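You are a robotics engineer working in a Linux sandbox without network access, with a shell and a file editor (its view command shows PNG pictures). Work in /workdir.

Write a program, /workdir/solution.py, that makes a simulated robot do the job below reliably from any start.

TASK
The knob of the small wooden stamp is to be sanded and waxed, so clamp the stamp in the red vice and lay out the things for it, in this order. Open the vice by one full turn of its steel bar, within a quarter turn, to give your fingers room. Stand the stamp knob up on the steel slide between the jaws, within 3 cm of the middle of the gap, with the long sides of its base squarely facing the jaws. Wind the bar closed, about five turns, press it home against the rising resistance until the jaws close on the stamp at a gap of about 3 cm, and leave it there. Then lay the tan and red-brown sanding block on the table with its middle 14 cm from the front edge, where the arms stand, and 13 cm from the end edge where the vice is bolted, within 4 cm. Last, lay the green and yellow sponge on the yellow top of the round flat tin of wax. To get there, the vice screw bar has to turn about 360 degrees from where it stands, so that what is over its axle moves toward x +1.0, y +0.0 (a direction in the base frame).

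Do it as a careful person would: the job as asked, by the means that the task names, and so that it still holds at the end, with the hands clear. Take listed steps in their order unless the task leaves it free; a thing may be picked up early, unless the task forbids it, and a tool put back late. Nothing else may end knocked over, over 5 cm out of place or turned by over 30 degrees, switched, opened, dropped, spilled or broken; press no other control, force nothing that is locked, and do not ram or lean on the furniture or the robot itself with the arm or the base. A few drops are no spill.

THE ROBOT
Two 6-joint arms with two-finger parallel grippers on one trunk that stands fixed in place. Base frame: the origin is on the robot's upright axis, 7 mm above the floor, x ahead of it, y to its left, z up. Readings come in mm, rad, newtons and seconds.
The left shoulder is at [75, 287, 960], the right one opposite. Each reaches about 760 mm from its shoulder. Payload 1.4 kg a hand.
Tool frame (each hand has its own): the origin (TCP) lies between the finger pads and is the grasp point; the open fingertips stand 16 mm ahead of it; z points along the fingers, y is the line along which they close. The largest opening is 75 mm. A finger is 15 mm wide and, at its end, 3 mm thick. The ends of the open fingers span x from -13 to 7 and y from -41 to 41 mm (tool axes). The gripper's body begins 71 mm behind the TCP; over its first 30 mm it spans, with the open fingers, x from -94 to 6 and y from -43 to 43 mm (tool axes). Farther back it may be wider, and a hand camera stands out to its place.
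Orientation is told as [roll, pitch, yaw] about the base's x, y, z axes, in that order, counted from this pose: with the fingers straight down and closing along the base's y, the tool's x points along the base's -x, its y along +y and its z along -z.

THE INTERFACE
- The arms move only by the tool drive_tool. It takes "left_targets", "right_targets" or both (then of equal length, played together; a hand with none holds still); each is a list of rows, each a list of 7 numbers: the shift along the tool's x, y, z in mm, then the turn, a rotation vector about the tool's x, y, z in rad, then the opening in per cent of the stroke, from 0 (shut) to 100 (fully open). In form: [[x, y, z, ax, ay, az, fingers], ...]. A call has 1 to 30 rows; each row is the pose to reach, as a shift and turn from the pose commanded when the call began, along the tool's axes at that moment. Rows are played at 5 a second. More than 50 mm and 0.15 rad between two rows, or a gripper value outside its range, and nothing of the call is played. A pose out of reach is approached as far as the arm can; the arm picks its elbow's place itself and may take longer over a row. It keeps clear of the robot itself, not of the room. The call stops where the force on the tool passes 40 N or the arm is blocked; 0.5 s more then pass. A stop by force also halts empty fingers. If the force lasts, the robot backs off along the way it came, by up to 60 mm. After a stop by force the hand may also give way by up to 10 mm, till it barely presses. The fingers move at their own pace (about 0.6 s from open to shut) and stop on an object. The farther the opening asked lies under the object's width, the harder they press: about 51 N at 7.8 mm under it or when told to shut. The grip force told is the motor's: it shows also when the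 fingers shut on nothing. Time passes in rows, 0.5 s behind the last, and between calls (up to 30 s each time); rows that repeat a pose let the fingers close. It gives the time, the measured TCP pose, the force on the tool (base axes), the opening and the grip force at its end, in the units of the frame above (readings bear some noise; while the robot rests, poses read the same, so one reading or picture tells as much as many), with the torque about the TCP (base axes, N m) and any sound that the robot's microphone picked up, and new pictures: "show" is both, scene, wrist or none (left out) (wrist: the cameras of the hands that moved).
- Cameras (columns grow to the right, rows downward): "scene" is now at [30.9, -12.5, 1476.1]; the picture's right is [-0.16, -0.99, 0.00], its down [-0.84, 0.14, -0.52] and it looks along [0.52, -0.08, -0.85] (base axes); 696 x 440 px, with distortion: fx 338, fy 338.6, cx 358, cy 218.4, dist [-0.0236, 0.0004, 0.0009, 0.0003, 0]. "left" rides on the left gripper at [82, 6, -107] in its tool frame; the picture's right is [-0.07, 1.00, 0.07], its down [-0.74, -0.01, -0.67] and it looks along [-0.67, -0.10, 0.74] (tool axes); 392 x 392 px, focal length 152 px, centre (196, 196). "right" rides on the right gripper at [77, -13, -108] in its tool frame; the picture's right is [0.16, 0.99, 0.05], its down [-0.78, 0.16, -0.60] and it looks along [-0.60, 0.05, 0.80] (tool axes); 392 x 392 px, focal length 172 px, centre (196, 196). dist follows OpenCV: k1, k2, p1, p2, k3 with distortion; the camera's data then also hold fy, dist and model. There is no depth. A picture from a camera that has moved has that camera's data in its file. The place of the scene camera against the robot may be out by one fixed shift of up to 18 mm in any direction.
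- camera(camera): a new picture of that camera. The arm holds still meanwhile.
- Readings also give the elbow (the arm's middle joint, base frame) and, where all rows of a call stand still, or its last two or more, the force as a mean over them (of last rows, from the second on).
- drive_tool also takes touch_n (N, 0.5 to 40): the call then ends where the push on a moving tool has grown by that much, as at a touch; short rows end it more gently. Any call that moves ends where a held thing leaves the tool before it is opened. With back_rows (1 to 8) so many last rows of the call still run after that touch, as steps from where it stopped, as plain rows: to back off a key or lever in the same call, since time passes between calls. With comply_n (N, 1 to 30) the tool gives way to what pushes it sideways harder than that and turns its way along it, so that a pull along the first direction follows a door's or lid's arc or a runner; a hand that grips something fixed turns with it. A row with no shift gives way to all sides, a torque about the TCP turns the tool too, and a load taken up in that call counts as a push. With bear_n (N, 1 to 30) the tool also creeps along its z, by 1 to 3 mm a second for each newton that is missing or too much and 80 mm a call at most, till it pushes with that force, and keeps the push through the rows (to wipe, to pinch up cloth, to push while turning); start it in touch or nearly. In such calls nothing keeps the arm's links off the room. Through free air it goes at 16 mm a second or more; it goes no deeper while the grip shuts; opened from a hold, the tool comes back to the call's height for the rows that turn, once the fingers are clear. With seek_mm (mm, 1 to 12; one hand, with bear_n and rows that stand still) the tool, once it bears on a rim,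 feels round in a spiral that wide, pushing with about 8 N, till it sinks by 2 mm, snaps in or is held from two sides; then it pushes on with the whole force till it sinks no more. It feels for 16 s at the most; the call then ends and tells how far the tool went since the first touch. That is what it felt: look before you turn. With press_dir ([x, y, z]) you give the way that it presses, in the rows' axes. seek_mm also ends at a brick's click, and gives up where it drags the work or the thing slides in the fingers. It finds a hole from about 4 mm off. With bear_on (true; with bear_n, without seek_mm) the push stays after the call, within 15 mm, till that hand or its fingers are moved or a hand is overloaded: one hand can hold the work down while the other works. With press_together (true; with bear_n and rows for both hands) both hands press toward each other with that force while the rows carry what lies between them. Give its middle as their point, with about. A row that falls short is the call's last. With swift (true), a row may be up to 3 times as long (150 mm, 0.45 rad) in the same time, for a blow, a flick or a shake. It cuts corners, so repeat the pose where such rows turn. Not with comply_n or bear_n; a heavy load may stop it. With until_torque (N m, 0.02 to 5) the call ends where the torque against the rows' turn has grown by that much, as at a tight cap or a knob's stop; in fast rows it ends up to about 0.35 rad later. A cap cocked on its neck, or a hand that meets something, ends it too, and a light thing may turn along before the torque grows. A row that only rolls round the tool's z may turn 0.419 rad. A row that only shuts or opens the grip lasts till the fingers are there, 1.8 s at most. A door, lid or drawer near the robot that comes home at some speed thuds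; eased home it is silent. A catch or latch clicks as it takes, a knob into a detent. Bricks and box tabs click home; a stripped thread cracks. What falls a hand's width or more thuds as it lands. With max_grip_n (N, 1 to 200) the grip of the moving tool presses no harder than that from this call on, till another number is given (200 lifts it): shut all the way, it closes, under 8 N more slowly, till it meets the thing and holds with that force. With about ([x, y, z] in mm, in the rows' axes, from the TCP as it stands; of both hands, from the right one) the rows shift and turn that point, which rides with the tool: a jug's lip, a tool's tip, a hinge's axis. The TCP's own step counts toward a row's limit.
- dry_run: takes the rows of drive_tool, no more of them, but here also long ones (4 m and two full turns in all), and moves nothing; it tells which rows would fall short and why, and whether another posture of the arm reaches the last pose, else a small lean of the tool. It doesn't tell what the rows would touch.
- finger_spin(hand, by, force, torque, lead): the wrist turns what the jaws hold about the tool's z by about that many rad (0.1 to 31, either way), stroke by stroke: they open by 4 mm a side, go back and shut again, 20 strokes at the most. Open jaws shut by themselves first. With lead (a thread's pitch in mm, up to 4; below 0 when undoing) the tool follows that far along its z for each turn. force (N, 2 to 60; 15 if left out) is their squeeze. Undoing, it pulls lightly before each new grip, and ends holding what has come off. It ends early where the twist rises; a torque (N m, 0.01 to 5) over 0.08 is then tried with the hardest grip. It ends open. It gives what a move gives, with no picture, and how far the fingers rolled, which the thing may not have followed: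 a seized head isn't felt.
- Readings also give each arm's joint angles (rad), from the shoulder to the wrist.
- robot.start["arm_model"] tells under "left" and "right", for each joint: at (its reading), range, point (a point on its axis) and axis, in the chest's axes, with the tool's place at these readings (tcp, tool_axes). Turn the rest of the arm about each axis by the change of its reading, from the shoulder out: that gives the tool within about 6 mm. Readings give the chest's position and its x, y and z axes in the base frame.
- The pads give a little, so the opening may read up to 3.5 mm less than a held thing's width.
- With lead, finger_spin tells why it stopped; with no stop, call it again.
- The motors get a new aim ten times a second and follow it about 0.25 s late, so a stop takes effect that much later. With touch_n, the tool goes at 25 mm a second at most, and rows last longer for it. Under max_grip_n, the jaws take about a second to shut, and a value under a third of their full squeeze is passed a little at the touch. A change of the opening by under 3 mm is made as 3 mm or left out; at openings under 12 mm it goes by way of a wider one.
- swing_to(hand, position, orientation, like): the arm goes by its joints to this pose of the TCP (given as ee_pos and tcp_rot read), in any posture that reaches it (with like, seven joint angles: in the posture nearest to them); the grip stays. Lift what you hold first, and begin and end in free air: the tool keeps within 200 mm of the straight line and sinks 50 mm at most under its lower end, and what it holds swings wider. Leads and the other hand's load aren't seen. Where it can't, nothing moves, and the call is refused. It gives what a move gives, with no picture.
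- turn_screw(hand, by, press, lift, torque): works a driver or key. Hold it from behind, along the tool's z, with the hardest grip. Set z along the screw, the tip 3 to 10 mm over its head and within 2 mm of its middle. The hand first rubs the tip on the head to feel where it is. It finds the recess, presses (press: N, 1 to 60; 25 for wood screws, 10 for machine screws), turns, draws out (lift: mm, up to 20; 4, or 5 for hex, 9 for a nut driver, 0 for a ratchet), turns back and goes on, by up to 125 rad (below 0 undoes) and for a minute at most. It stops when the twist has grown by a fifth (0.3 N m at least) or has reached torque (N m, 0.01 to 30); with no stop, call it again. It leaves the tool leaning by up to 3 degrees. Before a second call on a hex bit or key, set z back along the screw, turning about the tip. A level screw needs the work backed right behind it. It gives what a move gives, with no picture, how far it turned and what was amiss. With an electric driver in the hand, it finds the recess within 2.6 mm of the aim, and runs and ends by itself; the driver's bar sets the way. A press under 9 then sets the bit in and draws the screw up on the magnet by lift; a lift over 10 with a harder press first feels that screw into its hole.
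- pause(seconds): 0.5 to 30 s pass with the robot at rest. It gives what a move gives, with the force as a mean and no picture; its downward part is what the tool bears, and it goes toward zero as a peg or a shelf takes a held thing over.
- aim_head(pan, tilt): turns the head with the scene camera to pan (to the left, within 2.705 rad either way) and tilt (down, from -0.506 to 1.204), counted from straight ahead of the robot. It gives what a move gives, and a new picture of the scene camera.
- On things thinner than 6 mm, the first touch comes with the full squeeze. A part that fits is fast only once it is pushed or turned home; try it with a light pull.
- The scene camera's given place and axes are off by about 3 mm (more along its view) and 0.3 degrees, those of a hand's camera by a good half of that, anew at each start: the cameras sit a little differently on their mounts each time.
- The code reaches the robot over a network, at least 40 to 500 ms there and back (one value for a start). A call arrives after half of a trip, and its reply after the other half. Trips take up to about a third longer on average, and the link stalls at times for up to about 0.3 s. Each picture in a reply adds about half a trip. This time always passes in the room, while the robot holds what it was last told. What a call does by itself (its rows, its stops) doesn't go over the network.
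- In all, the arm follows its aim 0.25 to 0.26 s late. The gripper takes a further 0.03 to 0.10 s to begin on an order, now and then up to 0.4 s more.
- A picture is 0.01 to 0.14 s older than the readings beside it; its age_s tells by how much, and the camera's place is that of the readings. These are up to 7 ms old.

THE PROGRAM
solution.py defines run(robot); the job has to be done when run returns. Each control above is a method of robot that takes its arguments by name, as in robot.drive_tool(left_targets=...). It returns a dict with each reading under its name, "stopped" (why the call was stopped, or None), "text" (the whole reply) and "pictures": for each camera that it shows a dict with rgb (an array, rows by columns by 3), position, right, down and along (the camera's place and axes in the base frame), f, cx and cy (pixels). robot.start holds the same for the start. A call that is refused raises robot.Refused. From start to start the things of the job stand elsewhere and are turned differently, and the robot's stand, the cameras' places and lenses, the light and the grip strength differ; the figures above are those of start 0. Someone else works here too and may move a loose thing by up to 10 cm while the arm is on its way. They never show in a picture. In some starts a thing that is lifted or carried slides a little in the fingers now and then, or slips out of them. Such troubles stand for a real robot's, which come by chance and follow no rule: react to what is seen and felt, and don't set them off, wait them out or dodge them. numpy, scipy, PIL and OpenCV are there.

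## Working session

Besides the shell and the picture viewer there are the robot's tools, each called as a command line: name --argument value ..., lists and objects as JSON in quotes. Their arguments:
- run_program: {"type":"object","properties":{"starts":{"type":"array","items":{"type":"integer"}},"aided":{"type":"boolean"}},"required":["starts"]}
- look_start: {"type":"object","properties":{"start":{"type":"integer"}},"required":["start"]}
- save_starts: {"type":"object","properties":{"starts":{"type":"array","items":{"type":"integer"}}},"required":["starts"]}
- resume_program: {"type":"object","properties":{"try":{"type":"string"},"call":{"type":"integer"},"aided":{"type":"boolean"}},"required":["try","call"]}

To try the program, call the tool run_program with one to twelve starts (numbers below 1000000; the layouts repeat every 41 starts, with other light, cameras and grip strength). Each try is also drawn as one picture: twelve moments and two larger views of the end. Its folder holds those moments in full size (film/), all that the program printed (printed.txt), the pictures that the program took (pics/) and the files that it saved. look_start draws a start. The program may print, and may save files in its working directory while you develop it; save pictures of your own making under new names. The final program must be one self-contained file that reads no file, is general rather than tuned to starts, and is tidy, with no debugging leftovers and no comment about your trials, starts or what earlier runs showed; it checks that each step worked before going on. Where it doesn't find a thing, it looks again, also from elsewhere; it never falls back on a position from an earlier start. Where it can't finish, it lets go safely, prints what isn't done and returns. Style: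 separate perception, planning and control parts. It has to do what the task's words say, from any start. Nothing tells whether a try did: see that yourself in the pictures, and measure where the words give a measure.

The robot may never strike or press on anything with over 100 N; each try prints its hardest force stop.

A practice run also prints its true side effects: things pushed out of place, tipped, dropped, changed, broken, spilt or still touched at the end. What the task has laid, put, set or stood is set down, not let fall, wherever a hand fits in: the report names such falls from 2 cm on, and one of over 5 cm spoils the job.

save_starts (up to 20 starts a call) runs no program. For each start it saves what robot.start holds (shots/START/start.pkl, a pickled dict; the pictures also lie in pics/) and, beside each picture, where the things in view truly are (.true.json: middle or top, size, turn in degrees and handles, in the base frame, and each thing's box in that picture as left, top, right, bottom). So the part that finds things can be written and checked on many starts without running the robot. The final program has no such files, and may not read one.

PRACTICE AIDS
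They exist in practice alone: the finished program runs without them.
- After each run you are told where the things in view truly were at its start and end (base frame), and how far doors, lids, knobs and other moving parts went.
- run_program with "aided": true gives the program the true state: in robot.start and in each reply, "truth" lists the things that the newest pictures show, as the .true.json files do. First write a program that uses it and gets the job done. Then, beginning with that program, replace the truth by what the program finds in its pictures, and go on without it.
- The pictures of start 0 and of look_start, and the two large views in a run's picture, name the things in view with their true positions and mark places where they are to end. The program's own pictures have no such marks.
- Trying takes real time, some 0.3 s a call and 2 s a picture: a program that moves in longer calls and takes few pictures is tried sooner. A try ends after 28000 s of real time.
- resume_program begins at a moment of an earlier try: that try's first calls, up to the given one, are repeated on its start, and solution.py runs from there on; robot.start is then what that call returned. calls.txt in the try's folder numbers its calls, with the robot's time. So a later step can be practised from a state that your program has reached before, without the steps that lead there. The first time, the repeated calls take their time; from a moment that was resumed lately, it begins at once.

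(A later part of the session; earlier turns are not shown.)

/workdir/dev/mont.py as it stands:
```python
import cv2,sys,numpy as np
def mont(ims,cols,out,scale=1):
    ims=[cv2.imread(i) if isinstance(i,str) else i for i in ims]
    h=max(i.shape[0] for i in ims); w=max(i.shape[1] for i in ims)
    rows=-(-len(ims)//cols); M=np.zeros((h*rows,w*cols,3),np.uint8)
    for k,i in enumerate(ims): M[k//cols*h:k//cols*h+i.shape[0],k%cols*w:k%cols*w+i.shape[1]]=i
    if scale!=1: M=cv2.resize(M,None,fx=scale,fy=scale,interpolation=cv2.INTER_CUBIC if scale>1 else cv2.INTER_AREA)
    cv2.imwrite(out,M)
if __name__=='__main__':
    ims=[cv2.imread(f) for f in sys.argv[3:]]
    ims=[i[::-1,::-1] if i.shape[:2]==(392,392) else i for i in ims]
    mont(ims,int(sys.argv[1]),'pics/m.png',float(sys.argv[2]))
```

run_program --starts '[4,19,28,21,37]' --aided true

```text
start 4: the program ran to its end; ended at 146 s after 95 calls; force stops 0; side effects: none; picture: runs/020_start4/film.png
truly, at the start (base frame, mm): vice screw bar middle [249.0, -577.0, 788.0], turned to 3400.0 degrees (shut 0.0, open 200.0); grade stamp middle [335.0, -263.0, 781.0], turned 44.0 degrees; vice jaw middle [299.0, -527.0, 811.0], slid to 54.0 (shut 0.0, open 76.0); sanding block middle [537.0, -321.0, 760.0], turned 80.0 degrees; right front corner of the table top [330.0, -182.0, 745.0], turned -135.0 degrees; scouring sponge middle [448.0, -166.0, 760.0]; tin of table wax middle [344.0, -86.0, 755.0], turned -141.0 degrees
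truly, at the end (base frame, mm): vice screw bar middle [246.0, -580.0, 788.0], turned to 3655.8 degrees (shut 0.0, open 200.0); grade stamp middle [335.0, -263.0, 781.0], turned 44.0 degrees; vice jaw middle [296.0, -530.0, 811.0], slid to 58.1 (shut 0.0, open 76.0); sanding block middle [537.0, -321.0, 760.0], turned 80.0 degrees; right front corner of the table top [330.0, -182.0, 745.0], turned -135.0 degrees; scouring sponge middle [448.0, -166.0, 760.0]; tin of table wax middle [344.0, -86.0, 755.0], turned -141.0 degrees
truly, parts that move: vice screw bar turns from 0 (shut) to 200 (open) degrees: 3400 at the start, 3400 to 3655.8 on the way, 3655.8 at the end; vice jaw slides from 0 (shut) to 76 (open) mm: 54 at the start, 54 to 58.1 on the way, 58.1 at the end; sander switch turns from -22 (shut) to 22 (open) degrees: -22 at the start, -22 to -22 on the way, -22 at the end; moisture meter power key slides from 0 (shut) to 1 (open) mm: -0 at the start, -0 to -0 on the way, -0 at the end; sanding disc turns from 0 (shut) to 360 (open) degrees: 0 at the start, 0 to 0 on the way, 0 at the end
#34 ready n10 scale 0.954 gap 56.6 bar -22 [-372.   -8.] [2.  3.6 6. ]
[140+0 c1.5 F3 3529+9][133+0 c1.2 F16 3656+15]
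#93 wound 273 gap 61.1 Fmed 3.0 [12.6 13.3 14.  14.8 15.3 15.7]
Stopped: the bar went 273 degrees instead of a full turn. Not done: opening the vice, standing the stamp in the vice, closing the vice, laying out the sanding block, laying the sponge on the tin.
#95 cpu 22

start 19: the program ran to its end; ended at 735 s after 564 calls; force stops 0; side effects: none; picture: runs/020_start19/film.png
truly, at the start (base frame, mm): vice screw bar middle [683.0, -221.0, 873.0], turned to 3400.0 degrees (shut 0.0, open 200.0); grade stamp middle [534.0, -24.0, 865.0], turned -85.0 degrees; vice jaw middle [686.0, -142.0, 898.0], slid to 59.6 (shut 0.0, open 84.0); sanding block middle [757.0, 193.0, 841.0], turned -84.0 degrees; right front corner of the table top [449.0, 157.0, 825.0], turned -92.0 degrees; scouring sponge middle [571.0, 247.0, 842.0]; tin of table wax middle [376.0, 258.0, 836.0], turned 58.0 degrees; moisture meter power key middle [677.0, 388.0, 851.0], slid to -0.0 (shut 0.0, open 2.0); moisture meter middle [709.0, 376.0, 838.0], turned -20.0 degrees
truly, at the end (base frame, mm): vice screw bar middle [684.0, -190.0, 873.0], turned to 1619.1 degrees (shut 0.0, open 200.0); grade stamp middle [678.0, -99.0, 930.0], turned 7.0 degrees; vice jaw middle [687.0, -111.0, 898.0], slid to 28.4 (shut 0.0, open 84.0); sanding block middle [444.0, 46.0, 841.0], turned -72.0 degrees; right front corner of the table top [449.0, 157.0, 825.0], turned -92.0 degrees; scouring sponge middle [378.0, 257.0, 864.0]; tin of table wax middle [376.0, 258.0, 836.0], turned 58.0 degrees
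truly, parts that move: vice screw bar turns from 0 (shut) to 200 (open) degrees: 3400 at the start, 1619.1 to 3756.7 on the way, 1619.1 at the end; vice jaw slides from 0 (shut) to 84 (open) mm: 59.6 at the start, 28.4 to 65.8 on the way, 28.4 at the end; moisture meter power key slides from 0 (shut) to 2 (open) mm: -0 at the start, -0 to -0 on the way, -0 at the end; sander switch turns from -22 (shut) to 22 (open) degrees: -22 at the start, -22 to -22 on the way, -22 at the end; sanding disc turns from 0 (shut) to 360 (open) degrees: 0 at the start, 0 to 0 on the way, 0 at the end
5  62] y0 t9 err[ 8  1 -2] -5 t3 off [ 1.9  1.2 -3.8]
#139  sight 62.8+-0.3 q0.70 tracked 62.2
#139  conf stamp q0.84 m105 w0.57 [ -8 -51  62] y4 t3 err[ 7 -7 -2] -2 t3
[109+0 c2.1 F3 3654-2][143+0 c2.1 F2 3512-3][46+0 c2.9 F2 3464-1][143+0 c1.7 F3 3322-3][139+0 c2.4 F2 3185-4][74+0 c2.8 F2 3106+1][144+0 c1.8 F3 2966-3][38+0 c2.6 F2 2926-0][144+0 c1.9 F3 2784-3][140+0 c2.2 F3 2645-4][76+0 c2.1 F2 2566-1][143+0 c1.8 F3 2425-3][141+0 c1.9 F2 2285-4][77+0 c2.0 F3 2204-1][145+0 c1.6 F3 2061-3][142+0 c1.4 F3 1920-4][72+0 c2.2 F3 1845-0][143+0 c1.6 F3 1702-2][88+0 c1.4 F8 1619-7]
#420 wound 2148 gap 26.4 Fmed 1.8 [4.2 5.3 6.5 6.4 7.2 8.1]
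#423  sight 27.5+-0.2 q0.64 tracked 26.4
#423  conf stamp q0.88 m91 w0.62 [ -9 -16  62] y7 t3 err[ 5 -9 -1] -3 t2
#426 find sanding block [ 56 267   0] y-82 t0 err[ 7 -8 -1] -0 t0
#429  conf sanding block q0.99 m76 w0.88 [ 57 264   1] y-83 t0 err[  7 -12  -1] -1 t0
#433  conf sanding block q0.96 m77 w0.84 [ 52 264   3] y-83 t0 err[  3 -11   2] -1 t0
#441 DRAG left True 82 mm 34 [-22 277   0] y-47 t0 err[ 26 -14  -1] 33 t0
#444 find sanding block [-41 284   0] y-81 t0 err[ 7 -7 -1] -1 t0
#447  conf sanding block q0.95 m126 w0.95 [-39 281   0] y-81 t0 err[ 9 -9 -1] -1 t0
#452  conf sanding block q0.91 m154 w0.87 [-42 282   2] y-81 t0 err[ 5 -8  0] -1 t0
#460 DRAG left True 216 mm -60 [-151  110    0] y39 t0 err[26 14 -1] -55 t0
#464 find sanding block [-171   89    0] y-85 t0 err[ 4 -7 -1] 0 t0
#467  conf sanding block q0.99 m122 w0.89 [-175   89    3] y-86 t0 err[ 0 -7  1] -0 t0
#472  conf sanding block q0.98 m154 w0.92 [-174   87    4] y-86 t0 err[ 0 -9  3] -0 t0
#484 TAKE sanding block left cost 2.7 True width 69.2 of 67
#487  held q0.94 m125 [-242  118   31] y-69 t1 err[ 5 -8 -1] -1 t0 (array([ 1.1, -1.4,  1.6]), array([ 0.2,  0.7, -0.3]))
#502 SET sanding block True [-235  116    1] y-70 t1 err[ 6 -7  0] -1 t0 off [ 3.9 -1.9  1.6]
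#505 find sanding block [-237  116    0] y-70 t0 err[ 4 -7 -1] -1 t0
#506 find sponge [-128  310    0] y73 t0 err[ 6 -8 -1]
#507 find tin [-311  315    0] y19 t0 err[ 4 -6  0] -41 t0
#510  conf sponge q1.00 m110 w0.95 [-126  309    0] y72 t0 err[ 7 -9 -2]
#514  conf sponge q0.96 m123 w0.95 [-131  312    1] y72 t0 err[ 2 -5 -1]
#521 TAKE sponge left cost 3.3 True width 61.6 of 68
#523  held q0.81 m94 [-310  316   57] y74 t1 err[ 9 -6 -3] (array([ 0.6, -1.7, -1.4]), array([ 0.1, -0.8, -0.8]))
#536 SET sponge True [-307  313   25] y73 t1 err[ 6 -7  3] off [ 3.7 -2.4  1.5]
The job is done.
#539 cpu 64

start 28: the program ran to its end; ended at 730 s after 568 calls; force stops 0; side effects: none; picture: runs/020_start28/film.png
truly, at the start (base frame, mm): vice screw bar middle [738.0, -164.0, 855.0], turned to 3400.0 degrees (shut 0.0, open 200.0); grade stamp middle [627.0, -4.0, 846.0], turned 116.0 degrees; vice jaw middle [740.0, -86.0, 880.0], slid to 58.9 (shut 0.0, open 83.0); sanding block middle [759.0, 170.0, 823.0], turned -24.0 degrees; right front corner of the table top [504.0, 209.0, 807.0], turned -92.0 degrees; scouring sponge middle [548.0, 284.0, 824.0]; tin of table wax middle [425.0, 319.0, 818.0], turned 12.0 degrees; moisture meter middle [734.0, 407.0, 820.0], turned -86.0 degrees
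truly, at the end (base frame, mm): vice screw bar middle [738.0, -133.0, 855.0], turned to 1620.0 degrees (shut 0.0, open 200.0); grade stamp middle [733.0, -43.0, 911.0], turned 169.0 degrees; vice jaw middle [741.0, -56.0, 880.0], slid to 28.1 (shut 0.0, open 83.0); sanding block middle [509.0, 98.0, 823.0], turned -25.0 degrees; right front corner of the table top [504.0, 209.0, 807.0], turned -92.0 degrees; scouring sponge middle [433.0, 315.0, 846.0]; tin of table wax middle [425.0, 319.0, 818.0], turned 12.0 degrees
truly, parts that move: vice screw bar turns from 0 (shut) to 200 (open) degrees: 3400 at the start, 1620 to 3755 on the way, 1620 at the end; vice jaw slides from 0 (shut) to 83 (open) mm: 58.9 at the start, 28.1 to 65.1 on the way, 28.1 at the end; sander switch turns from -22 (shut) to 22 (open) degrees: -22 at the start, -22 to -22 on the way, -22 at the end; moisture meter power key slides from 0 (shut) to 2 (open) mm: -0 at the start, -0 to -0 on the way, -0 at the end; sanding disc turns from 0 (shut) to 360 (open) degrees: 0 at the start, 0 to 0 on the way, 0 at the end
stamp right cost 6.6 True width 29.8 of 31
#110  held q0.77 m99 [-22 -40 153] y0 t11 err[-2  6  2] 0 t11 (array([-3.8, -0. , -3.3]), array([-0.3,  1. ,  0.2]))
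#127 SET stamp True [ -5 -46  72] y1 t12 err[-8 14 10] 7 t3 off [-0.2  1.4  5.5]
#130  sight 62.8+-0.3 q0.74 tracked 63.0
#130  conf stamp q0.78 m79 w0.66 [ -8 -49  63] y-5 t3 err[-4  7  2] 1 t3
[100+0 c1.7 F2 3671-9][141+0 c1.7 F3 3532-11][46+0 c2.1 F3 3488-14][140+0 c2.5 F2 3344-10][34+0 c2.2 F3 3311-12][139+0 c2.0 F3 3171-11][44+0 c2.2 F3 3130-14][142+0 c2.5 F3 2985-11][32+0 c2.0 F3 2955-12][140+0 c1.9 F2 2814-11][42+0 c1.8 F3 2772-12][141+0 c2.7 F3 2630-11][40+0 c2.5 F3 2590-11][140+0 c2.7 F3 2449-11][40+0 c2.0 F3 2410-12][140+0 c3.0 F2 2269-11][45+0 c1.9 F4 2229-16][143+0 c2.7 F3 2082-11][28+0 c1.6 F3 2052-9][141+0 c2.4 F2 1912-11][36+0 c1.5 F3 1874-9][141+0 c2.6 F2 1736-11][39+0 c1.4 F3 1695-9][72+0 c1.6 F9 1620-6]
#451 wound 2147 gap 27.2 Fmed 1.9 [2.7 3.9 5.6 6.9 7.9 9. ]
#454  sight 28.8+-0.3 q0.72 tracked 27.2
#454  conf stamp q0.83 m67 w0.61 [ -9 -13  65] y-13 t2 err[-5  5  4] -3 t0
#458 find sanding block [ 12 192   0] y-23 t0 err[-7  4  1] 0 t0
#462  conf sanding block q0.99 m105 w0.89 [ 11 197   1] y-22 t0 err[-8  9  2] 1 t0
#466  conf sanding block q0.93 m100 w0.91 [ 16 195   0] y-22 t0 err[-2  6  2] 1 t0
#475 DRAG left True 120 mm 0 [-102  210    0] y-23 t0 err[-19  -1   1] -1 t0
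#478 find sanding block [-90 215   0] y-23 t0 err[-7  4  1] -1 t0
#481  conf sanding block q0.98 m101 w0.95 [-92 216   0] y-22 t0 err[-8  5  1] 0 t0
#486  conf sanding block q0.96 m124 w0.94 [-90 215   0] y-22 t0 err[-6  3  0] -0 t0
#496 TAKE sanding block left cost 2.5 True width 67.1 of 65
#499  held q0.91 m104 [-236  120   34] y-22 t1 err[-11   2   3] 1 t1 (array([ 1.7,  0.3, -1. ]), array([-0.6,  1.2, -0.3]))
#513 SET sanding block True [-231  117    2] y-23 t1 err[-10   3   4] 1 t0 off [ 4.5 -2.4  2.5]
#516 find sanding block [-226  116    0] y-24 t0 err[-6  2  1] 0 t0
#517 find sponge [-193  297    0] y-83 t0 err[-7  3  1]
#518 find tin [-313  329    0] y20 t0 err[-7  3  3] 7 t0
#521  conf sponge q0.98 m97 w0.94 [-192  297   -3] y-83 t0 err[-5  3 -1]
#526  conf sponge q0.90 m113 w0.93 [-197  297   -3] y-82 t0 err[-10   3  -2]
#536 TAKE sponge left cost 2.2 True width 58.4 of 67
#538  held q0.51 m55 [-314  332   53] y-49 t2 err[-11  10   0] (array([5.6, 0.6, 0.7]), array([-2. , -1.6, -3.6]))
#549 SET sponge True [-308  329   26] y-53 t1 err[-10   7   6] off [ 5.1 -0.4  2. ]
The job is done.
#552 cpu 53

start 21: the program ran to its end; ended at 825 s after 593 calls; force stops 0; side effects: none; picture: runs/020_start21/film.png
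truly, at the start (base frame, mm): vice screw bar middle [706.0, -217.0, 864.0], turned to 3400.0 degrees (shut 0.0, open 200.0); grade stamp middle [547.0, 60.0, 856.0], turned 91.0 degrees; vice jaw middle [701.0, -139.0, 889.0], slid to 59.1 (shut 0.0, open 83.0); sanding block middle [765.0, 254.0, 831.0], turned -73.0 degrees; right front corner of the table top [435.0, 130.0, 816.0], turned -86.0 degrees; scouring sponge middle [524.0, 250.0, 833.0]; tin of table wax middle [369.0, 208.0, 827.0], turned -121.0 degrees; moisture meter middle [599.0, 414.0, 830.0], turned -87.0 degrees
truly, at the end (base frame, mm): vice screw bar middle [704.0, -186.0, 864.0], turned to 1614.8 degrees (shut 0.0, open 200.0); grade stamp middle [707.0, -93.0, 921.0], turned 13.0 degrees; vice jaw middle [698.0, -108.0, 889.0], slid to 28.1 (shut 0.0, open 83.0); sanding block middle [442.0, 23.0, 831.0], turned -32.0 degrees; right front corner of the table top [435.0, 130.0, 816.0], turned -86.0 degrees; scouring sponge middle [366.0, 205.0, 855.0]; tin of table wax middle [369.0, 208.0, 827.0], turned -121.0 degrees
truly, parts that move: vice screw bar turns from 0 (shut) to 200 (open) degrees: 3400 at the start, 1614.8 to 3749.9 on the way, 1614.8 at the end; vice jaw slides from 0 (shut) to 83 (open) mm: 59.1 at the start, 28.1 to 65.1 on the way, 28.1 at the end; sander switch turns from -22 (shut) to 22 (open) degrees: -22 at the start, -22 to -22 on the way, -22 at the end; moisture meter power key slides from 0 (shut) to 2 (open) mm: -0 at the start, -0 to -0 on the way, -0 at the end; sanding disc turns from 0 (shut) to 360 (open) degrees: 0 at the start, 0 to 0 on the way, 0 at the end
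0 c2.7 F3 2608-1][33+0 c2.1 F3 2574-0][138+0 c2.2 F3 2437-1][42+0 c1.9 F3 2392+1][139+0 c2.1 F3 2255-1][45+0 c2.1 F4 2211-1][145+0 c2.1 F3 2066-1][34+0 c2.3 F3 2032-0][140+0 c2.6 F3 1892-0][40+0 c2.0 F4 1852-0][139+0 c2.0 F3 1713-0][44+0 c2.1 F4 1670-1][58+0 c1.5 F10 1615-5]
#446 wound 2148 gap 26.6 Fmed 1.7 [2.1 2.1 2.9 5.7 8.1 9.8]
#449  sight 26.5+-0.4 q0.59 tracked 26.6
#449  conf stamp q0.81 m92 w0.68 [ 5 -7 63] y9 t6 err[ 6 -3 -3] -0 t5
#452 find sanding block [ 90 319   0] y-77 t0 err[11 -1 -3] -0 t0
#455  conf sanding block q0.96 m82 w0.92 [ 90 319  -5] y-77 t0 err[11 -1 -8] -0 t0
#461  conf sanding block q0.90 m73 w0.89 [ 89 318  -6] y-77 t0 err[ 10  -2 -10] -0 t0
#469 DRAG left True 129 mm 32 [-31 344   0] y-45 t0 err[18  3 -3] 30 t0
#472 find sanding block [-40 341   0] y-76 t0 err[ 9 -1 -3] -1 t0
#475  conf sanding block q1.00 m79 w0.90 [-38 340  -3] y-76 t0 err[10 -1 -6] -1 t0
#481  conf sanding block q0.11 m6 w0.19 None
#481 DRAG left False 33 mm 14 [-64 361   0] y-62 t0 err[-34  73  -3] 13 t0
#484 find sanding block [-28 287   0] y-75 t0 err[ 8 -1 -3] -0 t0
#487  conf sanding block q0.99 m111 w0.94 [-27 287  -5] y-75 t0 err[ 9 -2 -9] -0 t0
#492  conf sanding block q0.97 m103 w0.94 [-28 287  -6] y-75 t0 err[  9  -2 -10] -0 t0
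#500 DRAG left True 75 mm 17 [-51 356   0] y-58 t0 err[  4 -14  -3] 8 t0
#503 find sanding block [-45 369   0] y-67 t0 err[ 9  0 -3] -1 t0
#506  conf sanding block q0.76 m102 w0.74 [-46 362  -6] y-67 t0 err[  8  -8 -10] -1 t0
#511  conf sanding block q0.65 m113 w0.61 [-45 360  -5] y-67 t0 err[  9 -10  -9] -1 t0
#520  settle 3.6/2.0 [0.4 0.  3.6]
#522 TAKE sanding block left cost 4.5 True width 61.8 of 64
#524  held q0.93 m132 [-237  118   37] y-37 t1 err[13 -9 -4] -0 t1 (array([-1. ,  0.2, -0.7]), array([ 0.1, -0. ,  0.3]))
#539 SET sanding block True [-231  111    1] y-36 t2 err[ 13 -10  -3] -0 t0 off [ 5.9 -4.8  1. ]
#542 find sanding block [-238  119    0] y-36 t0 err[ 6 -2 -3] -0 t0
#543 find sponge [-142  332    0] y-67 t0 err[ 8  0 -4]
#544 find tin [-294  303    0] y13 t0 err[ 7  0 -2] -42 t0
#547  conf sponge q0.92 m111 w0.92 [-144  329   -5] y-68 t0 err[ 6 -3 -9]
#553  conf sponge q0.77 m120 w0.83 [-143  327   -5] y-68 t0 err[  8  -5 -10]
#562 TAKE sponge left cost 1.9 True width 58.6 of 68
#564  held q0.46 m61 [-293  305   59] y-65 t2 err[ 9  0 -6] (array([ 2.4,  0.7, -2.6]), array([-2.6, -1.3, -1.8]))
#576 SET sponge True [-293  300   26] y-67 t1 err[12  1  2] off [ 2.  -2.5  2.4]
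The job is done.
#579 cpu 65

start 37: the program ran to its end; ended at 48 s after 21 calls; force stops 0; side effects: none; picture: runs/020_start37/film.png
truly, at the start (base frame, mm): vice screw bar middle [228.0, -605.0, 781.0], turned to 3400.0 degrees (shut 0.0, open 200.0); grade stamp middle [366.0, -359.0, 774.0], turned -159.0 degrees; vice jaw middle [282.0, -560.0, 804.0], slid to 53.6 (shut 0.0, open 76.0); sanding block middle [453.0, -415.0, 752.0], turned 175.0 degrees; right front corner of the table top [343.0, -222.0, 738.0], turned -141.0 degrees; scouring sponge middle [475.0, -197.0, 753.0]; tin of table wax middle [421.0, -96.0, 748.0], turned -140.0 degrees
truly, at the end (base frame, mm): vice screw bar middle [228.0, -605.0, 781.0], turned to 3400.0 degrees (shut 0.0, open 200.0); grade stamp middle [366.0, -359.0, 774.0], turned -159.0 degrees; vice jaw middle [282.0, -560.0, 804.0], slid to 53.6 (shut 0.0, open 76.0); sanding block middle [453.0, -415.0, 752.0], turned 175.0 degrees; right front corner of the table top [343.0, -222.0, 738.0], turned -141.0 degrees; scouring sponge middle [475.0, -197.0, 753.0]; tin of table wax middle [421.0, -96.0, 748.0], turned -140.0 degrees
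truly, parts that move: vice screw bar turns from 0 (shut) to 200 (open) degrees: 3400 at the start, 3400 to 3400 on the way, 3400 at the end; vice jaw slides from 0 (shut) to 76 (open) mm: 53.6 at the start, 53.6 to 53.6 on the way, 53.6 at the end; sander switch turns from -22 (shut) to 22 (open) degrees: -22 at the start, -22 to -22 on the way, -22 at the end
Stopped: the left hand can't get a view of the vice. Not done: finding the work, opening the vice, standing the stamp in the vice, closing the vice, laying out the sanding block, laying the sponge on the tin.
#21 cpu 9
```

```bash
cd /workdir && for s in 19 28 21; do echo == $s; grep "^W" runs/020_start$s/trace.txt | tail -13; done; grep -A0 "^#\(7\|8\|9\)[0-9] " runs/020_start4/trace.txt | cut -c1-170
```

```text
== 19
W 1696.0 sp 75 [0.7 2.  0.1] [-12.7  -8.2  -1.5] 2.0 1
W 1681.7 sp 58 [1.4 2.3 0. ] [-6.8 -7.  -1. ] 2.0 1
W 1665.7 sp 40 [0.7 2.8 0.1] [-5.3 -9.1 -1. ] 2.0 1
W 1651.5 sp 26 [ 0.8  2.6 -0. ] [-1.5 -7.9 -0.7] 2.0 1
W 1641.5 sp 17 [ 1.7  2.5 -0.1] [-0.6 -7.9 -0.4] 2.0 1
W 1638.4 sp 12 [ 2.2  2.7 -0.1] [-2.8  0.5  0.6] 3.0 1
W 1637.0 sp 10 [ 3.4  2.3 -0. ] [-4.1 -0.3 -1.3] 3.0 1
W 1632.9 sp 6 [4.2 2.4 0.1] [-5.9 -0.   0.4] 4.0 1
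W 1628.9 sp 2 [5.3 2.1 0.4] [-8.   0.8 -0. ] 5.0 1
W 1625.5 sp -1 [6.5 2.2 0.5] [-7.6 -0.  -1.5] 6.0 1
W 1621.4 sp -5 [6.4 2.2 0.7] [-7.9  0.9 -0.8] 7.0 1
W 1619.7 sp -7 [7.2 1.8 1. ] [-11.4   3.6  -2.4] 7.0 1
W 1619.2 sp -8 [8.1 1.6 1.3] [-14.4   4.8  -1.3] 7.0 2
== 28
W 1695.1 sp -114 [2.5 2.1 1.8] [5.3 7.2 0. ] 172.0 0
W 1685.0 sp 62 [ 2.2  1.3 -0.1] [-8.8 -7.5  0.6] 172.0 0
W 1671.6 sp 48 [ 2.6  2.  -0.4] [-1.  -3.1 -0.3] 172.0 0
W 1656.4 sp 33 [ 0.9  2.8 -0.4] [ -5.6 -16.7   0.1] 172.0 0
W 1645.3 sp 22 [ 0.6  2.4 -0.5] [ -2.2 -15.8  -0.1] 172.0 0
W 1634.8 sp 11 [ 0.9  2.3 -0.5] [ 0.2 -9.6  0.2] 171.0 0
W 1632.9 sp 8 [ 1.1  1.9 -0.3] [-2.1 -3.2  0.3] 171.0 0
W 1628.7 sp 4 [ 2.7  1.8 -0. ] [-3.9 -0.4 -1.2] 170.0 0
W 1623.4 sp -2 [3.9 1.2 0.6] [-6.1  6.2 -1.9] 170.0 0
W 1621.6 sp -4 [5.6 1.  1.5] [-7.5 -1.2 -1.7] 169.0 0
W 1620.8 sp -5 [6.9 0.9 2.1] [-8.6  1.  -1.2] 169.0 0
W 1620.4 sp -5 [7.9 1.  2.4] [-6.6 -9.  -2.4] 169.0 0
W 1620.1 sp -6 [9.  1.2 2.4] [-7.9 -5.5 -2.5] 169.0 0
== 21
W 1696.3 sp -105 [3.  3.1 1.9] [-11.  -9.  -1.] 14.0 5
W 1677.4 sp -122 [3.6 3.7 2.4] [-5.8 -8.7 -1.3] 14.0 5
W 1669.6 sp -132 [3.1 2.7 2.1] [-2.2  0.4 -1.1] 14.0 5
W 1668.7 sp 45 [0.1 0.5 0.2] [-5.5 -9.9 -2. ] 14.0 5
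W 1660.6 sp 35 [0.9 1.3 0.3] [-3.2 -8.4 -1.9] 14.0 5
W 1648.9 sp 23 [1.4 1.9 0.2] [-2.  -6.4 -1.5] 14.0 5
W 1638.4 sp 13 [1.2 1.7 0.5] [-0.3 -5.6 -0.6] 14.0 5
W 1636.7 sp 12 [2.1 1.7 0.7] [-3.7 -0.1 -0.7] 14.0 5
W 1626.1 sp 2 [2.1 1.9 1.1] [-3.5  0.7 -0.7] 13.0 5
W 1617.2 sp -7 [2.9 1.7 1.5] [-6.8  1.5 -1.4] 13.0 5
W 1616.0 sp -9 [ 5.7 -0.4  2.4] [-10.5   8.4  -1. ] 13.0 5
W 1615.1 sp -10 [ 8.1 -0.8  2.5] [-5.7 -3.6 -3.6] 13.0 5
W 1614.8 sp -10 [ 9.8 -0.9  2.5] [-6.3 -2.7 -3. ] 13.0 5
#70 r push_round<stroke<wind [ -42.  -124.7   67.7] aim [20.   3.  32.7] dq [ 18 -42 -25  42 120  28] w 0.0 F [3.2 0.1 6.3] sp 168
#71 r push_round<stroke<wind [ -41.4 -125.3   68.2] aim [20.8  3.  32. ] dq [ 15 -28 -26  46 143   9] w 0.0 F [4.3 1.4 6.3] sp 168
#72 r push_round<stroke<wind [ -41.6 -125.1   69.1] aim [21.8  3.2 31.9] dq [ 13 -17 -26  46 164   9] w 0.0 F [5.5 2.5 6.4] sp 167
#73 r push_round<stroke<wind [ -40.7 -125.7   69.6] aim [22.3  3.3 32.9] dq [ 11 -15 -21  40 176  23] w 0.0 F [6.4 3.  6.5] sp 166
#74 r push_round<stroke<wind [ -40.4 -125.5   70.2] aim [23.5  2.7 34.4] dq [ 10 -16 -19  34 187  34] w 0.0 F [7.1 3.  6.8] sp 166
#75 r push_round<stroke<wind [ -40.3 -125.4   70.9] aim [24.9  2.2 35.8] dq [ 12 -19 -21  32 194  23] w 0.0 F [7.6 3.1 6.7] sp 167
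#76 r push_round<stroke<wind [ -39.9 -125.7   72.1] aim [26.4  2.2 36.9] dq [ 14 -27 -17  17 198  34] w 0.0 F [8.5 3.2 6.4] sp 166
#77 r push_round<stroke<wind [ -40.4 -124.6   72.1] aim [28.6  1.8 40.9] dq [ 16 -41 -14   7 206  45] w 0.0 F [9.1 2.6 6.7] sp 166
#78 r push_round<stroke<wind [ -39.8 -124.3   73. ] aim [28.8  2.2 44.3] dq [ 18 -38 -27  36 214  18] w 0.0 F [8.  2.6 8. ] sp 170
#79 r push_round<stroke<wind [ -39.9 -124.6   73.9] aim [31.6  1.2 41.1] dq [ 20 -35 -29  11 211  24] w 0.0 F [9.3 2.8 6.7] sp 167
#80 r push_round<stroke<wind [ -39.8 -124.6   74.2] aim [33.1  0.8 43.6] dq [ 21 -39 -33  12 219  23] w 0.0 F [9.6 2.7 7.1] sp 168
#81 r push_round<stroke<wind [ -39.8 -124.4   74.6] aim [35.1  0.3 44.9] dq [ 23 -42 -35   4 224  32] w 0.0 F [10.2  2.6  7.1] sp 167
#82 r push_round<stroke<wind [ -39.6 -124.1   75.1] aim [36.3  0.1 46.9] dq [ 24 -45 -39   6 231  20] w 0.0 F [10.4  2.6  7.3] sp 168
#83 r push_round<stroke<wind [ -39.4 -123.8   75.3] aim [38.1 -0.6 48.4] dq [ 25 -48 -42   2 235  22] w 0.0 F [10.6  2.2  7.5] sp 168
#84 r push_round<stroke<wind [ -39.4 -123.9   75.8] aim [39.7 -0.6 48.5] dq [ 26 -47 -44  -6 243  19] w 0.0 F [11.4  2.5  7.3] sp 167
#85 r push_round<stroke<wind [ -38.9 -124.3   75.9] aim [40.8 -1.1 50.1] dq [ 24 -46 -43 -13 254  35] w 0.0 F [12.1  2.5  7.6] sp 167
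#86 r push_round<stroke<wind [ -38.7 -124.4   75.9] aim [42.2 -1.6 51.6] dq [ 24 -46 -44 -19 265  47] w 0.0 F [12.9  2.6  7.8] sp 167
#87 r push_round<stroke<wind [ -38.5 -124.1   75.8] aim [43.6 -2.6 53.1] dq [ 24 -43 -50 -16 277  28] w 0.0 F [13.3  2.7  8.1] sp 168
#88 r push_round<stroke<wind [ -38.  -124.6   76.4] aim [45.2 -3.4 53.2] dq [ 23 -38 -55 -18 285  29] w 0.0 F [13.8  2.9  8.2] sp 167
#89 r stroke<wind<open_vice [ -52.7 -170.6   79.3] aim [-2.1 -0.7 -2. ] dq [ -4  15 -10  17  -7 -13] w 0.0 F [-0.9 -0.1  0.4] sp 129
#92 r bar_views<see_turn<stroke [ -54.  -249.2   96.2] aim [-0.8 -2.   1.2] dq [-2 -2 -8  7 -9 -5] w 0.0 F [-1.  -1.   0.7] sp 93
#94 r travel<park<stand_clear [-174.5 -377.5  321.8] aim [-1.2 -1.   4.8] dq [-3 -9 -6 -2 -4  3] w 0.0 F [-0.4  0.2  2. ] sp 71
```

View /workdir/runs/020_start4/film.png

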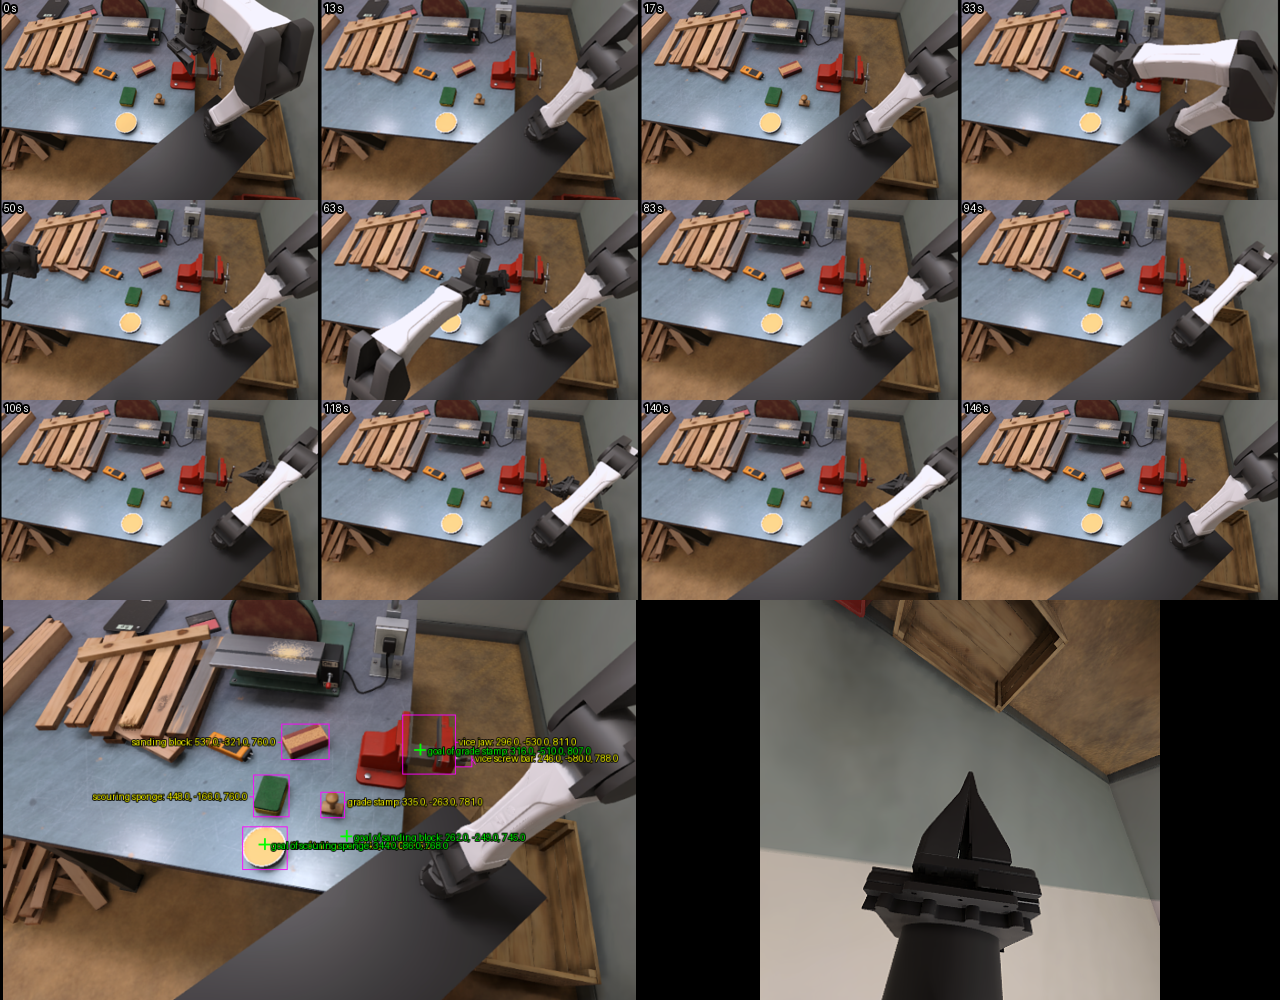

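```bash
cd /workdir && grep "^#\(4\|5\|6\)[0-9] " runs/020_start4/trace.txt | cut -c1-170; cat dev/src/10_geometry.py; cat dev/t14.py
```

```text
#40 r nudge<stroke<wind [ -25.4 -122.4   -2.3] aim [4.2 0.1 3.6] dq [  6 -12   1  -9  10  10] w 0.0 F [0.9 0.1 0.1] sp 126
#41 r push_round<stroke<wind [ -38.2 -118.5    3.6] aim [ 0.8 -1.   3.8] dq [-2 -9  0 11  4 -6] w 0.0 F [-0.6 -1.1  1. ] sp 140
#42 r push_round<stroke<wind [ -44.3 -123.2   12.8] aim [-6.1  3.   5.7] dq [ -4 -15  21  22  -9   8] w 0.0 F [-1.8 -0.7  1.3] sp 146
#43 r push_round<stroke<wind [ -50.9 -122.9   24.8] aim [-9.9  6.4  5.6] dq [  1  -6  16  51 -23   1] w 0.0 F [-3.3  0.3  1.7] sp 158
#44 r push_round<stroke<wind [ -60.7 -119.4   37.2] aim [-1.6  3.9  9.2] dq [  8 -18   6  36   0  10] w 0.0 F [-1.3 -0.1  1.9] sp 161
#45 r push_round<stroke<wind [ -59.  -119.6   53.4] aim [-1.   3.7  9.7] dq [  6 -16   3  39   7  12] w 0.0 F [-1.3 -0.3  2.3] sp 166
#46 r push_round<stroke<wind [ -56.9 -120.6   65. ] aim [ 1.4  3.6 13.1] dq [  5 -24   4  37  23  15] w 0.0 F [-0.6 -0.7  2.9] sp 169
#47 r push_round<stroke<wind [ -51.8 -121.5   77. ] aim [ 2.9  4.1 14.6] dq [  4 -20   1  42  42   5] w 0.0 F [-0.1 -0.   3.3] sp 172
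#48 r push_round<stroke<wind [ -45.5 -120.7   85.7] aim [ 5.1  3.2 16.2] dq [  3 -25   4  26  55  21] w 0.0 F [ 0.9 -0.1  3.3] sp 174
#49 r push_round<stroke<wind [ -36.6 -120.7   94. ] aim [ 7.   3.3 16.6] dq [  9 -24  -5  24  55  16] w 0.0 F [1.1 0.4 3.1] sp 172
#50 r push_round<stroke<wind [ -24.6 -120.    99.7] aim [ 8.   3.1 15.5] dq [ 12 -19 -15  26  50   2] w 0.0 F [0.9 0.6 2.7] sp 165
#51 r push_round<stroke<wind [  -9.6 -119.7  106.9] aim [7.1 2.9 8.5] dq [ 10  -3 -10   0  44  16] w 0.0 F [2.3 1.7 1.2] sp 152
#52 r push_round<stroke<wind [   3.1 -119.9  106. ] aim [7.7 3.6 4.5] dq [ 12   6  -8 -18  45  16] w 0.0 F [3.6 2.9 0. ] sp 143
#53 r stroke<wind<open_vice [  -7.4 -167.8  110.9] aim [-1.7 -1.  -3.7] dq [ -3  20 -14  19  -7 -15] w 0.0 F [-1.   0.2  0.2] sp 111
#55 r stroke<wind<open_vice [   7.8 -172.3   -1.2] aim [ 2.7  0.8 -2. ] dq [ 5  8 -8 -9  8  8] w 0.0 F [ 1.   0.9 -0.5] sp 76
#56 r nudge<stroke<wind [  13.5 -123.1   -2.5] aim [ 3.7 -0.3  4.5] dq [  3 -14   4 -11  12   4] w 0.0 F [ 1.  -0.1  0.2] sp 117
#57 r push_round<stroke<wind [   9.5 -126.2   -2.2] aim [-9.5  3.9 -1.3] dq [ -7  23  -2  56   1 -16] w 0.0 F [-2.9  0.7  1.5] sp 117
#58 r push_round<stroke<wind [  -0.2 -126.9   -2.7] aim [-16.    8.8  -6. ] dq [  1  27  14  48 -31  -9] w 0.0 F [-3.2  2.5 -0.1] sp 113
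#59 r push_round<stroke<wind [ -15.8 -125.6   -8. ] aim [-16.3  11.6  -3.5] dq [ 10  21  16  52 -37  -8] w 0.0 F [-3.2  3.6 -0.4] sp 120
#60 r push_round<stroke<wind [ -31.7 -123.3   -6.3] aim [-11.3   9.    4.8] dq [  9  -1  15  60 -26 -12] w 0.0 F [-3.3  1.9  1.2] sp 131
#61 r push_round<stroke<wind [ -42.  -121.8    7.5] aim [-10.7   8.6   7.3] dq [  5  -5  21  58 -16  -1] w 0.0 F [-2.9  1.5  1.7] sp 141
#62 r push_round<stroke<wind [ -46.1 -123.6   23.1] aim [-13.9   9.6   5.9] dq [  2   1  22  67 -28   2] w 0.0 F [-3.9  1.5  1.9] sp 152
#63 r push_round<stroke<wind [ -47.5 -123.3   35.1] aim [-13.5   8.3   8.4] dq [ -1  -7  20  76 -28   2] w 0.0 F [-4.7  0.2  2.7] sp 158
#64 r push_round<stroke<wind [ -46.8 -123.9   47.3] aim [-8.6  5.7  9.1] dq [  1 -16  15  58 -19  12] w 0.0 F [-3.7 -0.7  2.6] sp 162
#65 r push_round<stroke<wind [ -47.4 -124.5   53.2] aim [-2.5  4.4 13.5] dq [  3 -21   3  62   8  10] w 0.0 F [-2.8 -1.   3.6] sp 168
#66 r push_round<stroke<wind [ -45.4 -124.8   59.8] aim [ 1.3  3.5 16.2] dq [  2 -21  -1  59  33  10] w 0.0 F [-1.6 -0.9  4.2] sp 168
#67 r push_round<stroke<wind [ -43.5 -124.8   64.3] aim [ 5.2  2.9 18.6] dq [  7 -30  -4  48  43  18] w 0.0 F [-0.7 -0.9  4.2] sp 168
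#68 r push_round<stroke<wind [ -42.7 -124.7   66.7] aim [ 9.8  3.  22.6] dq [ 10 -33 -10  44  68  20] w 0.0 F [ 0.7 -0.6  4.8] sp 168
#69 r push_round<stroke<wind [ -42.2 -124.7   67.3] aim [14.8  3.  27.7] dq [ 14 -38 -16  44  94  21] w 0.0 F [ 1.9 -0.3  5.6] sp 168
"""Clamp the stamp in the vice, then lay out the sanding block and the sponge.

Parts: geometry, shapes, perception, planning, control, and the job itself.
Lengths are in mm and angles in rad, in the base frame unless said otherwise.
"""
import itertools
import math
import re
from contextlib import suppress
from dataclasses import dataclass, field, replace

import cv2
import numpy as np
from scipy.optimize import least_squares
from scipy.spatial import ConvexHull
from scipy.spatial.transform import Rotation


class Failure(Exception):
    """A step of the job can't be done."""


# ======================================================================================
# Geometry
# ======================================================================================

DEG = math.pi / 180
UP = np.array([0.0, 0.0, 1.0])
FINGERS_DOWN = np.diag([-1.0, 1.0, -1.0])
norm = np.linalg.norm


def unit(v):
    return np.asarray(v, float) / norm(v)


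def rot(vector):
    return cv2.Rodrigues(np.asarray(vector, float))[0]


def rotvec(R):
    return Rotation.from_matrix(R).as_rotvec()


def level(heading):
    """The horizontal unit vector with this heading."""
    return np.array([math.cos(heading), math.sin(heading), 0.0])


def heading_of(v):
    return math.atan2(v[1], v[0])


def wrap(angle, period=2 * math.pi):
    return (angle + period / 2) % period - period / 2


def tool_axes(heading, lean, roll=0.0):
    """Axes of a tool that leans from straight down toward a heading, rolled about itself."""
    return rot(UP * heading) @ rot([0, -lean, 0]) @ FINGERS_DOWN @ rot(UP * roll)


class Kinematics:
    """One arm. Joints: heading, shoulder, elbow, wrist pitch, wrist yaw, roll.

    Joint angles are always the motors' readings. `offset` and `shift`, found by
    calibration, lead from them to where the arm truly is.
    """

    STUB, UPPER, FORE, BEND, WRIST, HAND, CRANK = 20.0, 264.0, 252.2, 0.2402, 74.0, 166.4, 44.0
    LOW = np.array([-2.58, -1.535, 0.3, -1.535, -1.535, -2.059])
    HIGH = np.array([2.58, 2.059, 3.054, 1.535, 1.535, 2.059])

    def __init__(self, side):
        self.side = side
        self.sign = 1.0 if side == "left" else -1.0
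        self.mount = np.array([60.0, 300.0 * self.sign, 960.0])
        self.offset = np.zeros(6)
        self.shift = np.zeros(3)

    def angles(self, reply):
        a, s = reply[self.side + "_joint angles"], self.sign
        return np.array([-s * a[0], a[1], a[3], a[4], s * (a[5] - math.pi / 2), -s * a[6]])

    def links(self, q):
        """Places of shoulder, elbow, both wrist joints and the TCP, and the tool's axes."""
        q = q + self.offset
        out = level(q[0])
        pitch = q[1] + q[2] + q[3]
        points = [self.mount + self.shift + self.STUB * out]
        for length, a in ((self.UPPER, q[1]), (self.FORE, q[1] + q[2] - self.BEND),
                          (self.WRIST, pitch)):
            points.append(points[-1] + length * (math.sin(a) * out + math.cos(a) * UP))
        R = rot(UP * q[0]) @ rot([0, pitch, 0]) @ rot([-q[4], 0, 0]) @ rot(UP * q[5])
        points.append(points[-1] + R @ [self.CRANK, 0, self.HAND])
        return np.array(points), R

    def pose(self, q):
        points, R = self.links(q)
        return points[-1], R

    def solve(self, p, R):
        """Joint angles for a tool pose, and the reach that is left over (mm)."""
        z = R[:, 2]
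        wrist = p - self.HAND * z - self.CRANK * R[:, 0] - self.mount - self.shift
        heading = heading_of(wrist)
        out = level(heading)
        yaw = math.asin(max(-1.0, min(1.0, z[1] * out[0] - z[0] * out[1])))
        pitch = math.atan2(z @ out, z[2]) % (2 * math.pi)
        r = wrist @ out - self.STUB - self.WRIST * math.sin(pitch)
        h = wrist[2] - self.WRIST * math.cos(pitch)
        a, b, span = self.UPPER, self.FORE, math.hypot(r, h)
        bend = math.acos(max(-1.0, min(0.99, (span ** 2 - a * a - b * b) / (2 * a * b))))
        shoulder = math.atan2(r, h) - math.atan2(b * math.sin(bend), a + b * math.cos(bend))
        elbow = bend + self.BEND
        unrolled = out * math.cos(pitch) - UP * math.sin(pitch)
        roll = math.atan2(-unrolled @ R[:, 1], unrolled @ R[:, 0])
        q = np.array([heading, shoulder, elbow, pitch - shoulder - elbow, yaw, roll])
        return q - self.offset, a + b - span

    def reach(self, p, R, spare=10.0, margin=0.1):
        """Joint angles for a tool pose, or None if it isn't comfortably in range."""
        q, left = self.solve(p, R)
        inside = (q > self.LOW + margin).all() and (q < self.HIGH - margin).all()
        return q if inside and left >= spare else None
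from t13 import *
import pickle
out={}
for s in (36,28,16,11,0,4,37,39,31,20):
  for gap in (27,63):
    vice,th=world(s); vice.gap=gap; t0=time.time(); K=Crank(Kinematics('right'),vice); o=[]
    for a in np.linspace(-1,1,9)*K.farthest:
        q=K.posture(a,K.DEPTH); R=vice.axes.T@K.arm.pose(q)[1]; z=R[:,2]; h,l=heading_of(z),math.acos(-z[2]); r=rotvec(tool_axes(h,l).T@R)[2]
        o.append('%2.0f/%2.0f/%3.0f:%-3.0f'%(h/DEG,l/DEG,r/DEG,min(99,ROBOT_DECK.arm_room(K.arm,q,hand_balls(0))))); out.setdefault((s,gap),[]).append(q.round(3).tolist())
    print('%2d'%s,gap,' '.join(o),'%.0f %.1fs'%(K.farthest/DEG,time.time()-t0))
open('dev/crankq.txt','w').write(repr({k:v for k,v in out.items() if k[0] in(4,37,39,31,20)}))
```

```bash
cd /workdir && cat dev/src/20_shapes.py | sed -n 25,105p; cat dev/t13.py | head -30; cat dev/lg.py
```

```text
def rod(a, b, radius, n=10):
    a, b = np.asarray(a, float), np.asarray(b, float)
    rim = ring(radius, n) @ np.linalg.svd((b - a)[None])[2][1:]
    return np.vstack([a + rim, b + rim])


DECK = box((-90, 166), (-425, 425), (824, 896))     # the plate that the arms stand on


def hand_parts(p, R, opening):
    """The two fingers and the gripper's body, a little oversize."""
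    finger = np.vstack([box((-14, 8), (-2, 4), (18,)), box((-84, 9), (-2, 31), (-50, -71))])
    finger[:, 1] += opening / 2
    parts = finger, finger * [1, -1, 1], box((-94, 9), (-52, 52), (-190, -66))
    return [p + part @ R.T for part in parts]


@dataclass
class Vice:
    """The vice, whose frame also serves the table it is bolted to.

    Its axes: u along the jaws, away from the table's front edge; v along the screw,
    from the bar toward the table; w up. The origin lies at table height under the
    fixed jaw's face. Local lengths are nominal; `scale` makes them true.
    """

    origin: np.ndarray
    yaw: float
    scale: float
    gap: float = 57.0       # between the jaws, nominal
    bar: float = 0.0        # how far the bar's front end is raised; raising it opens

    PITCH, AXLE, BAR_OUT, BAR_HALF = 6.0, 46.5, 72.3, 85.0
    SLIDE_TOP, JAW_TOP = 62.0, 124.0
    RED_PARTS = 6

    @property
    def axes(self):
        return rot(UP * self.yaw)

    @property
    def table_z(self):
        return self.origin[2]

    @property
    def hub(self):
        return self.world([0, -self.gap - self.BAR_OUT, self.AXLE])

    def world(self, local):
        return self.origin + self.scale * np.asarray(local, float) @ self.axes.T

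    def local(self, points):
        return (points - self.origin) @ self.axes / self.scale

    def spoke(self, angle):
        """The direction from the hub to a point raised by this angle from the front."""
        return self.axes @ [-math.cos(angle), 0, math.sin(angle)]

    def parts(self):
        """The red castings, then the steel: two jaw plates, slide, hub and bar."""
        g = -self.gap
        foot = [[su * (66 + x), middle + sv * y, w] for su in (-1, 1)
                for sv, middle in ((-1, 11.3), (1, 103.2))
                for x, y in ring(18.4, 12)[:4] for w in (0, 12.2)]
        local = [
            foot,
            prism(37.8, [(11, 12.2), (116.8, 12.2), (115.6, 66.4), (52.3, 76.4), (11, 76.4)]),
            prism(37.8, [(11, 76.4), (52.3, 76.4), (36.2, 124.6), (11, 124.6)]),
            box((-70.5, 70.5), (8.6, 25.6), (97.3, 123.6)),
            box((-70.5, 70.5), (g - 8.6, g - 25.6), (97.3, 123.6)),
            prism(35.4, [(g - 8.1, 29.8), (g - 55.5, 29.8), (g - 55.8, 65.4),
                         (g - 32.8, 124.3), (g - 8.1, 124.3)]),
            box((-70.5, 70.5), (0, 8.6), (101.3, 123.3)),
            box((-70.5, 70.5), (g, g - 8.6), (101.3, 123.3)),
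            box((-21.5, 21.5), (11, g - 8.1), (27.8, 59.2)),
            lathe([(14.2, g - 55.5), (14.2, g - 86)], 12)[:, [0, 2, 1]] + [0, 0, self.AXLE],
        ]
        arm = self.spoke(self.bar) * self.BAR_HALF * self.scale
        return [self.world(part) for part in local] + [rod(self.hub - arm, self.hub + arm, 4.5)]
from sol import *
from tab import truth
from vm import true_frame
import time
np.set_printoptions(suppress=True,precision=1,linewidth=200)
def things_of(T):
    out={}
    for n,K in (('grade stamp',Stamp),('sanding block',Block),('tin of table wax',Tin),('moisture meter',Block)):
        t=T.get(n)
        if t: out[K if n[0]!='m' else 'meter']=K(np.array([*t['centre'][:2],t['foot_top_z'][0]]),rot(UP*t['yaw']*DEG),np.array(t['size'])*([102/96,102/96,24/21] if K is Tin else 1))
    t=T.get('scouring sponge')
    if t:
        c=np.array(t['corners']); a,b=(c[0]-c[3])[:2],(c[1]-c[0])[:2]
        if norm(a)<norm(b): a,b=b,a
        out[Sponge]=Sponge(np.array([*t['centre'][:2],2*t['centre'][2]-t['top_z']-2]),rot(UP*heading_of(a)),np.array([norm(a)+5,norm(b)+5,2*(t['top_z']-t['centre'][2])+2]))
    return out
def world(s):
    o,R,sc=true_frame(s); vice=Vice(o,heading_of(R[:,0]),sc,62.7); return vice,things_of(truth(s%41))
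if __name__=='__main__':
  arms=[Kinematics('left'),Kinematics('right')]
  for s in range(41):
    vice,th=world(s); sp=vice_space(vice)+ROBOT_DECK+Space.at_vice(vice,[[(-380,1000),(-8,2000),(-60,0)]])+space_of([t for k,t in th.items() if k!=Stamp])
    t0=time.time(); t=plan_transfer(arms,th[Stamp],stamp_goals(th[Stamp],vice),sp)
    print(s,'%.1fs'%(time.time()-t0),t and (t.arm.side,round(t.cost,1),round(math.acos(-t.grasp.R[2,2])/DEG),round(t.goal.tilt/DEG),[round(t.arm.solve(*t.grasp.tool(x))[1]) for x in (th[Stamp],t.goal)]),th[Sponge].size/vice.scale,th[Stamp].size/vice.scale,th[Block].size/vice.scale)
from t13 import *
import sol,pickle,sys,glob
from mont import mont
from t21 import L,draw,Q
class Log:
    def __init__(s,d):
        s.D=D=pickle.load(open(glob.glob(f'runs/{d}/log.pkl')[0],'rb')); s.log=D['log']; s.w=Workplace(None,D['corner'],{},D['clutter'])
        s.S=Senses(L(s.log[0][2]),{k:Kinematics(k) for k in('left','right')},s.w); c=s.S.calibration; c.x=D['x']
        for k,a in c.arms.items(): a.offset,a.shift=c.errors(k)[:6],c.errors(k)[6:9]
        for e in s.log[2:14]: s.at(e[0])
    def at(s,n):
        n,cam,r,v,th=[e for e in s.log if e[0]<=n][-1]; s.w.vice=Vice(**v); s.w.things={getattr(sol,k):getattr(sol,k)(**t) for k,t in th.items()}
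        s.r=r; s.cam=cam; s.T={x['name']:x for x in r.get('truth',[])}
        return s.S.develop(cam,r)
    def tool(s): A=s.S.calibration.arms[s.cam]; return A.pose(A.angles(s.r))
def crop(v,ts,txt='',h=32,z=5,at=None):
    x,y=v.project(ts[0].middle if at is None else at).round().astype(int); im=cv2.warpAffine(v.rgb[...,::-1].astype(np.uint8),np.float32([[z,0,z*(h-x)],[0,z,z*(h-y)]]),(int(2*h*z),)*2,flags=cv2.INTER_CUBIC)
    im=(255*(im/255)**.75).astype(np.uint8)
    for t,c in zip(ts,((255,255,0),(255,0,255),(0,255,0))):
        for P in (t.parts() if t else []): cv2.polylines(im,[cv2.convexHull(((v.project(P)-[x-h,y-h])*z*8).astype(np.int32))],True,c,1,cv2.LINE_AA,3)
    if v.size[0]==v.size[1]: im=np.ascontiguousarray(im[::-1,::-1])
    cv2.putText(im,txt,(2,12),0,.45,(255,255,255)); return im
if __name__=='__main__':
    ims=[]
    for a in sys.argv[2:]:
        if '_' in a: g=Log(a); print([(e[0],e[1][0]) for e in g.log if e[0]>40]) if len(sys.argv)==3 else 0
        else: v=g.at(int(a)); ims.append(draw(v,[],a)); 
    if ims: mont([i[24:416,152:544] if i.shape[1]>400 else i for i in ims],min(len(ims),4),'pics/m.png',float(sys.argv[1]))
```

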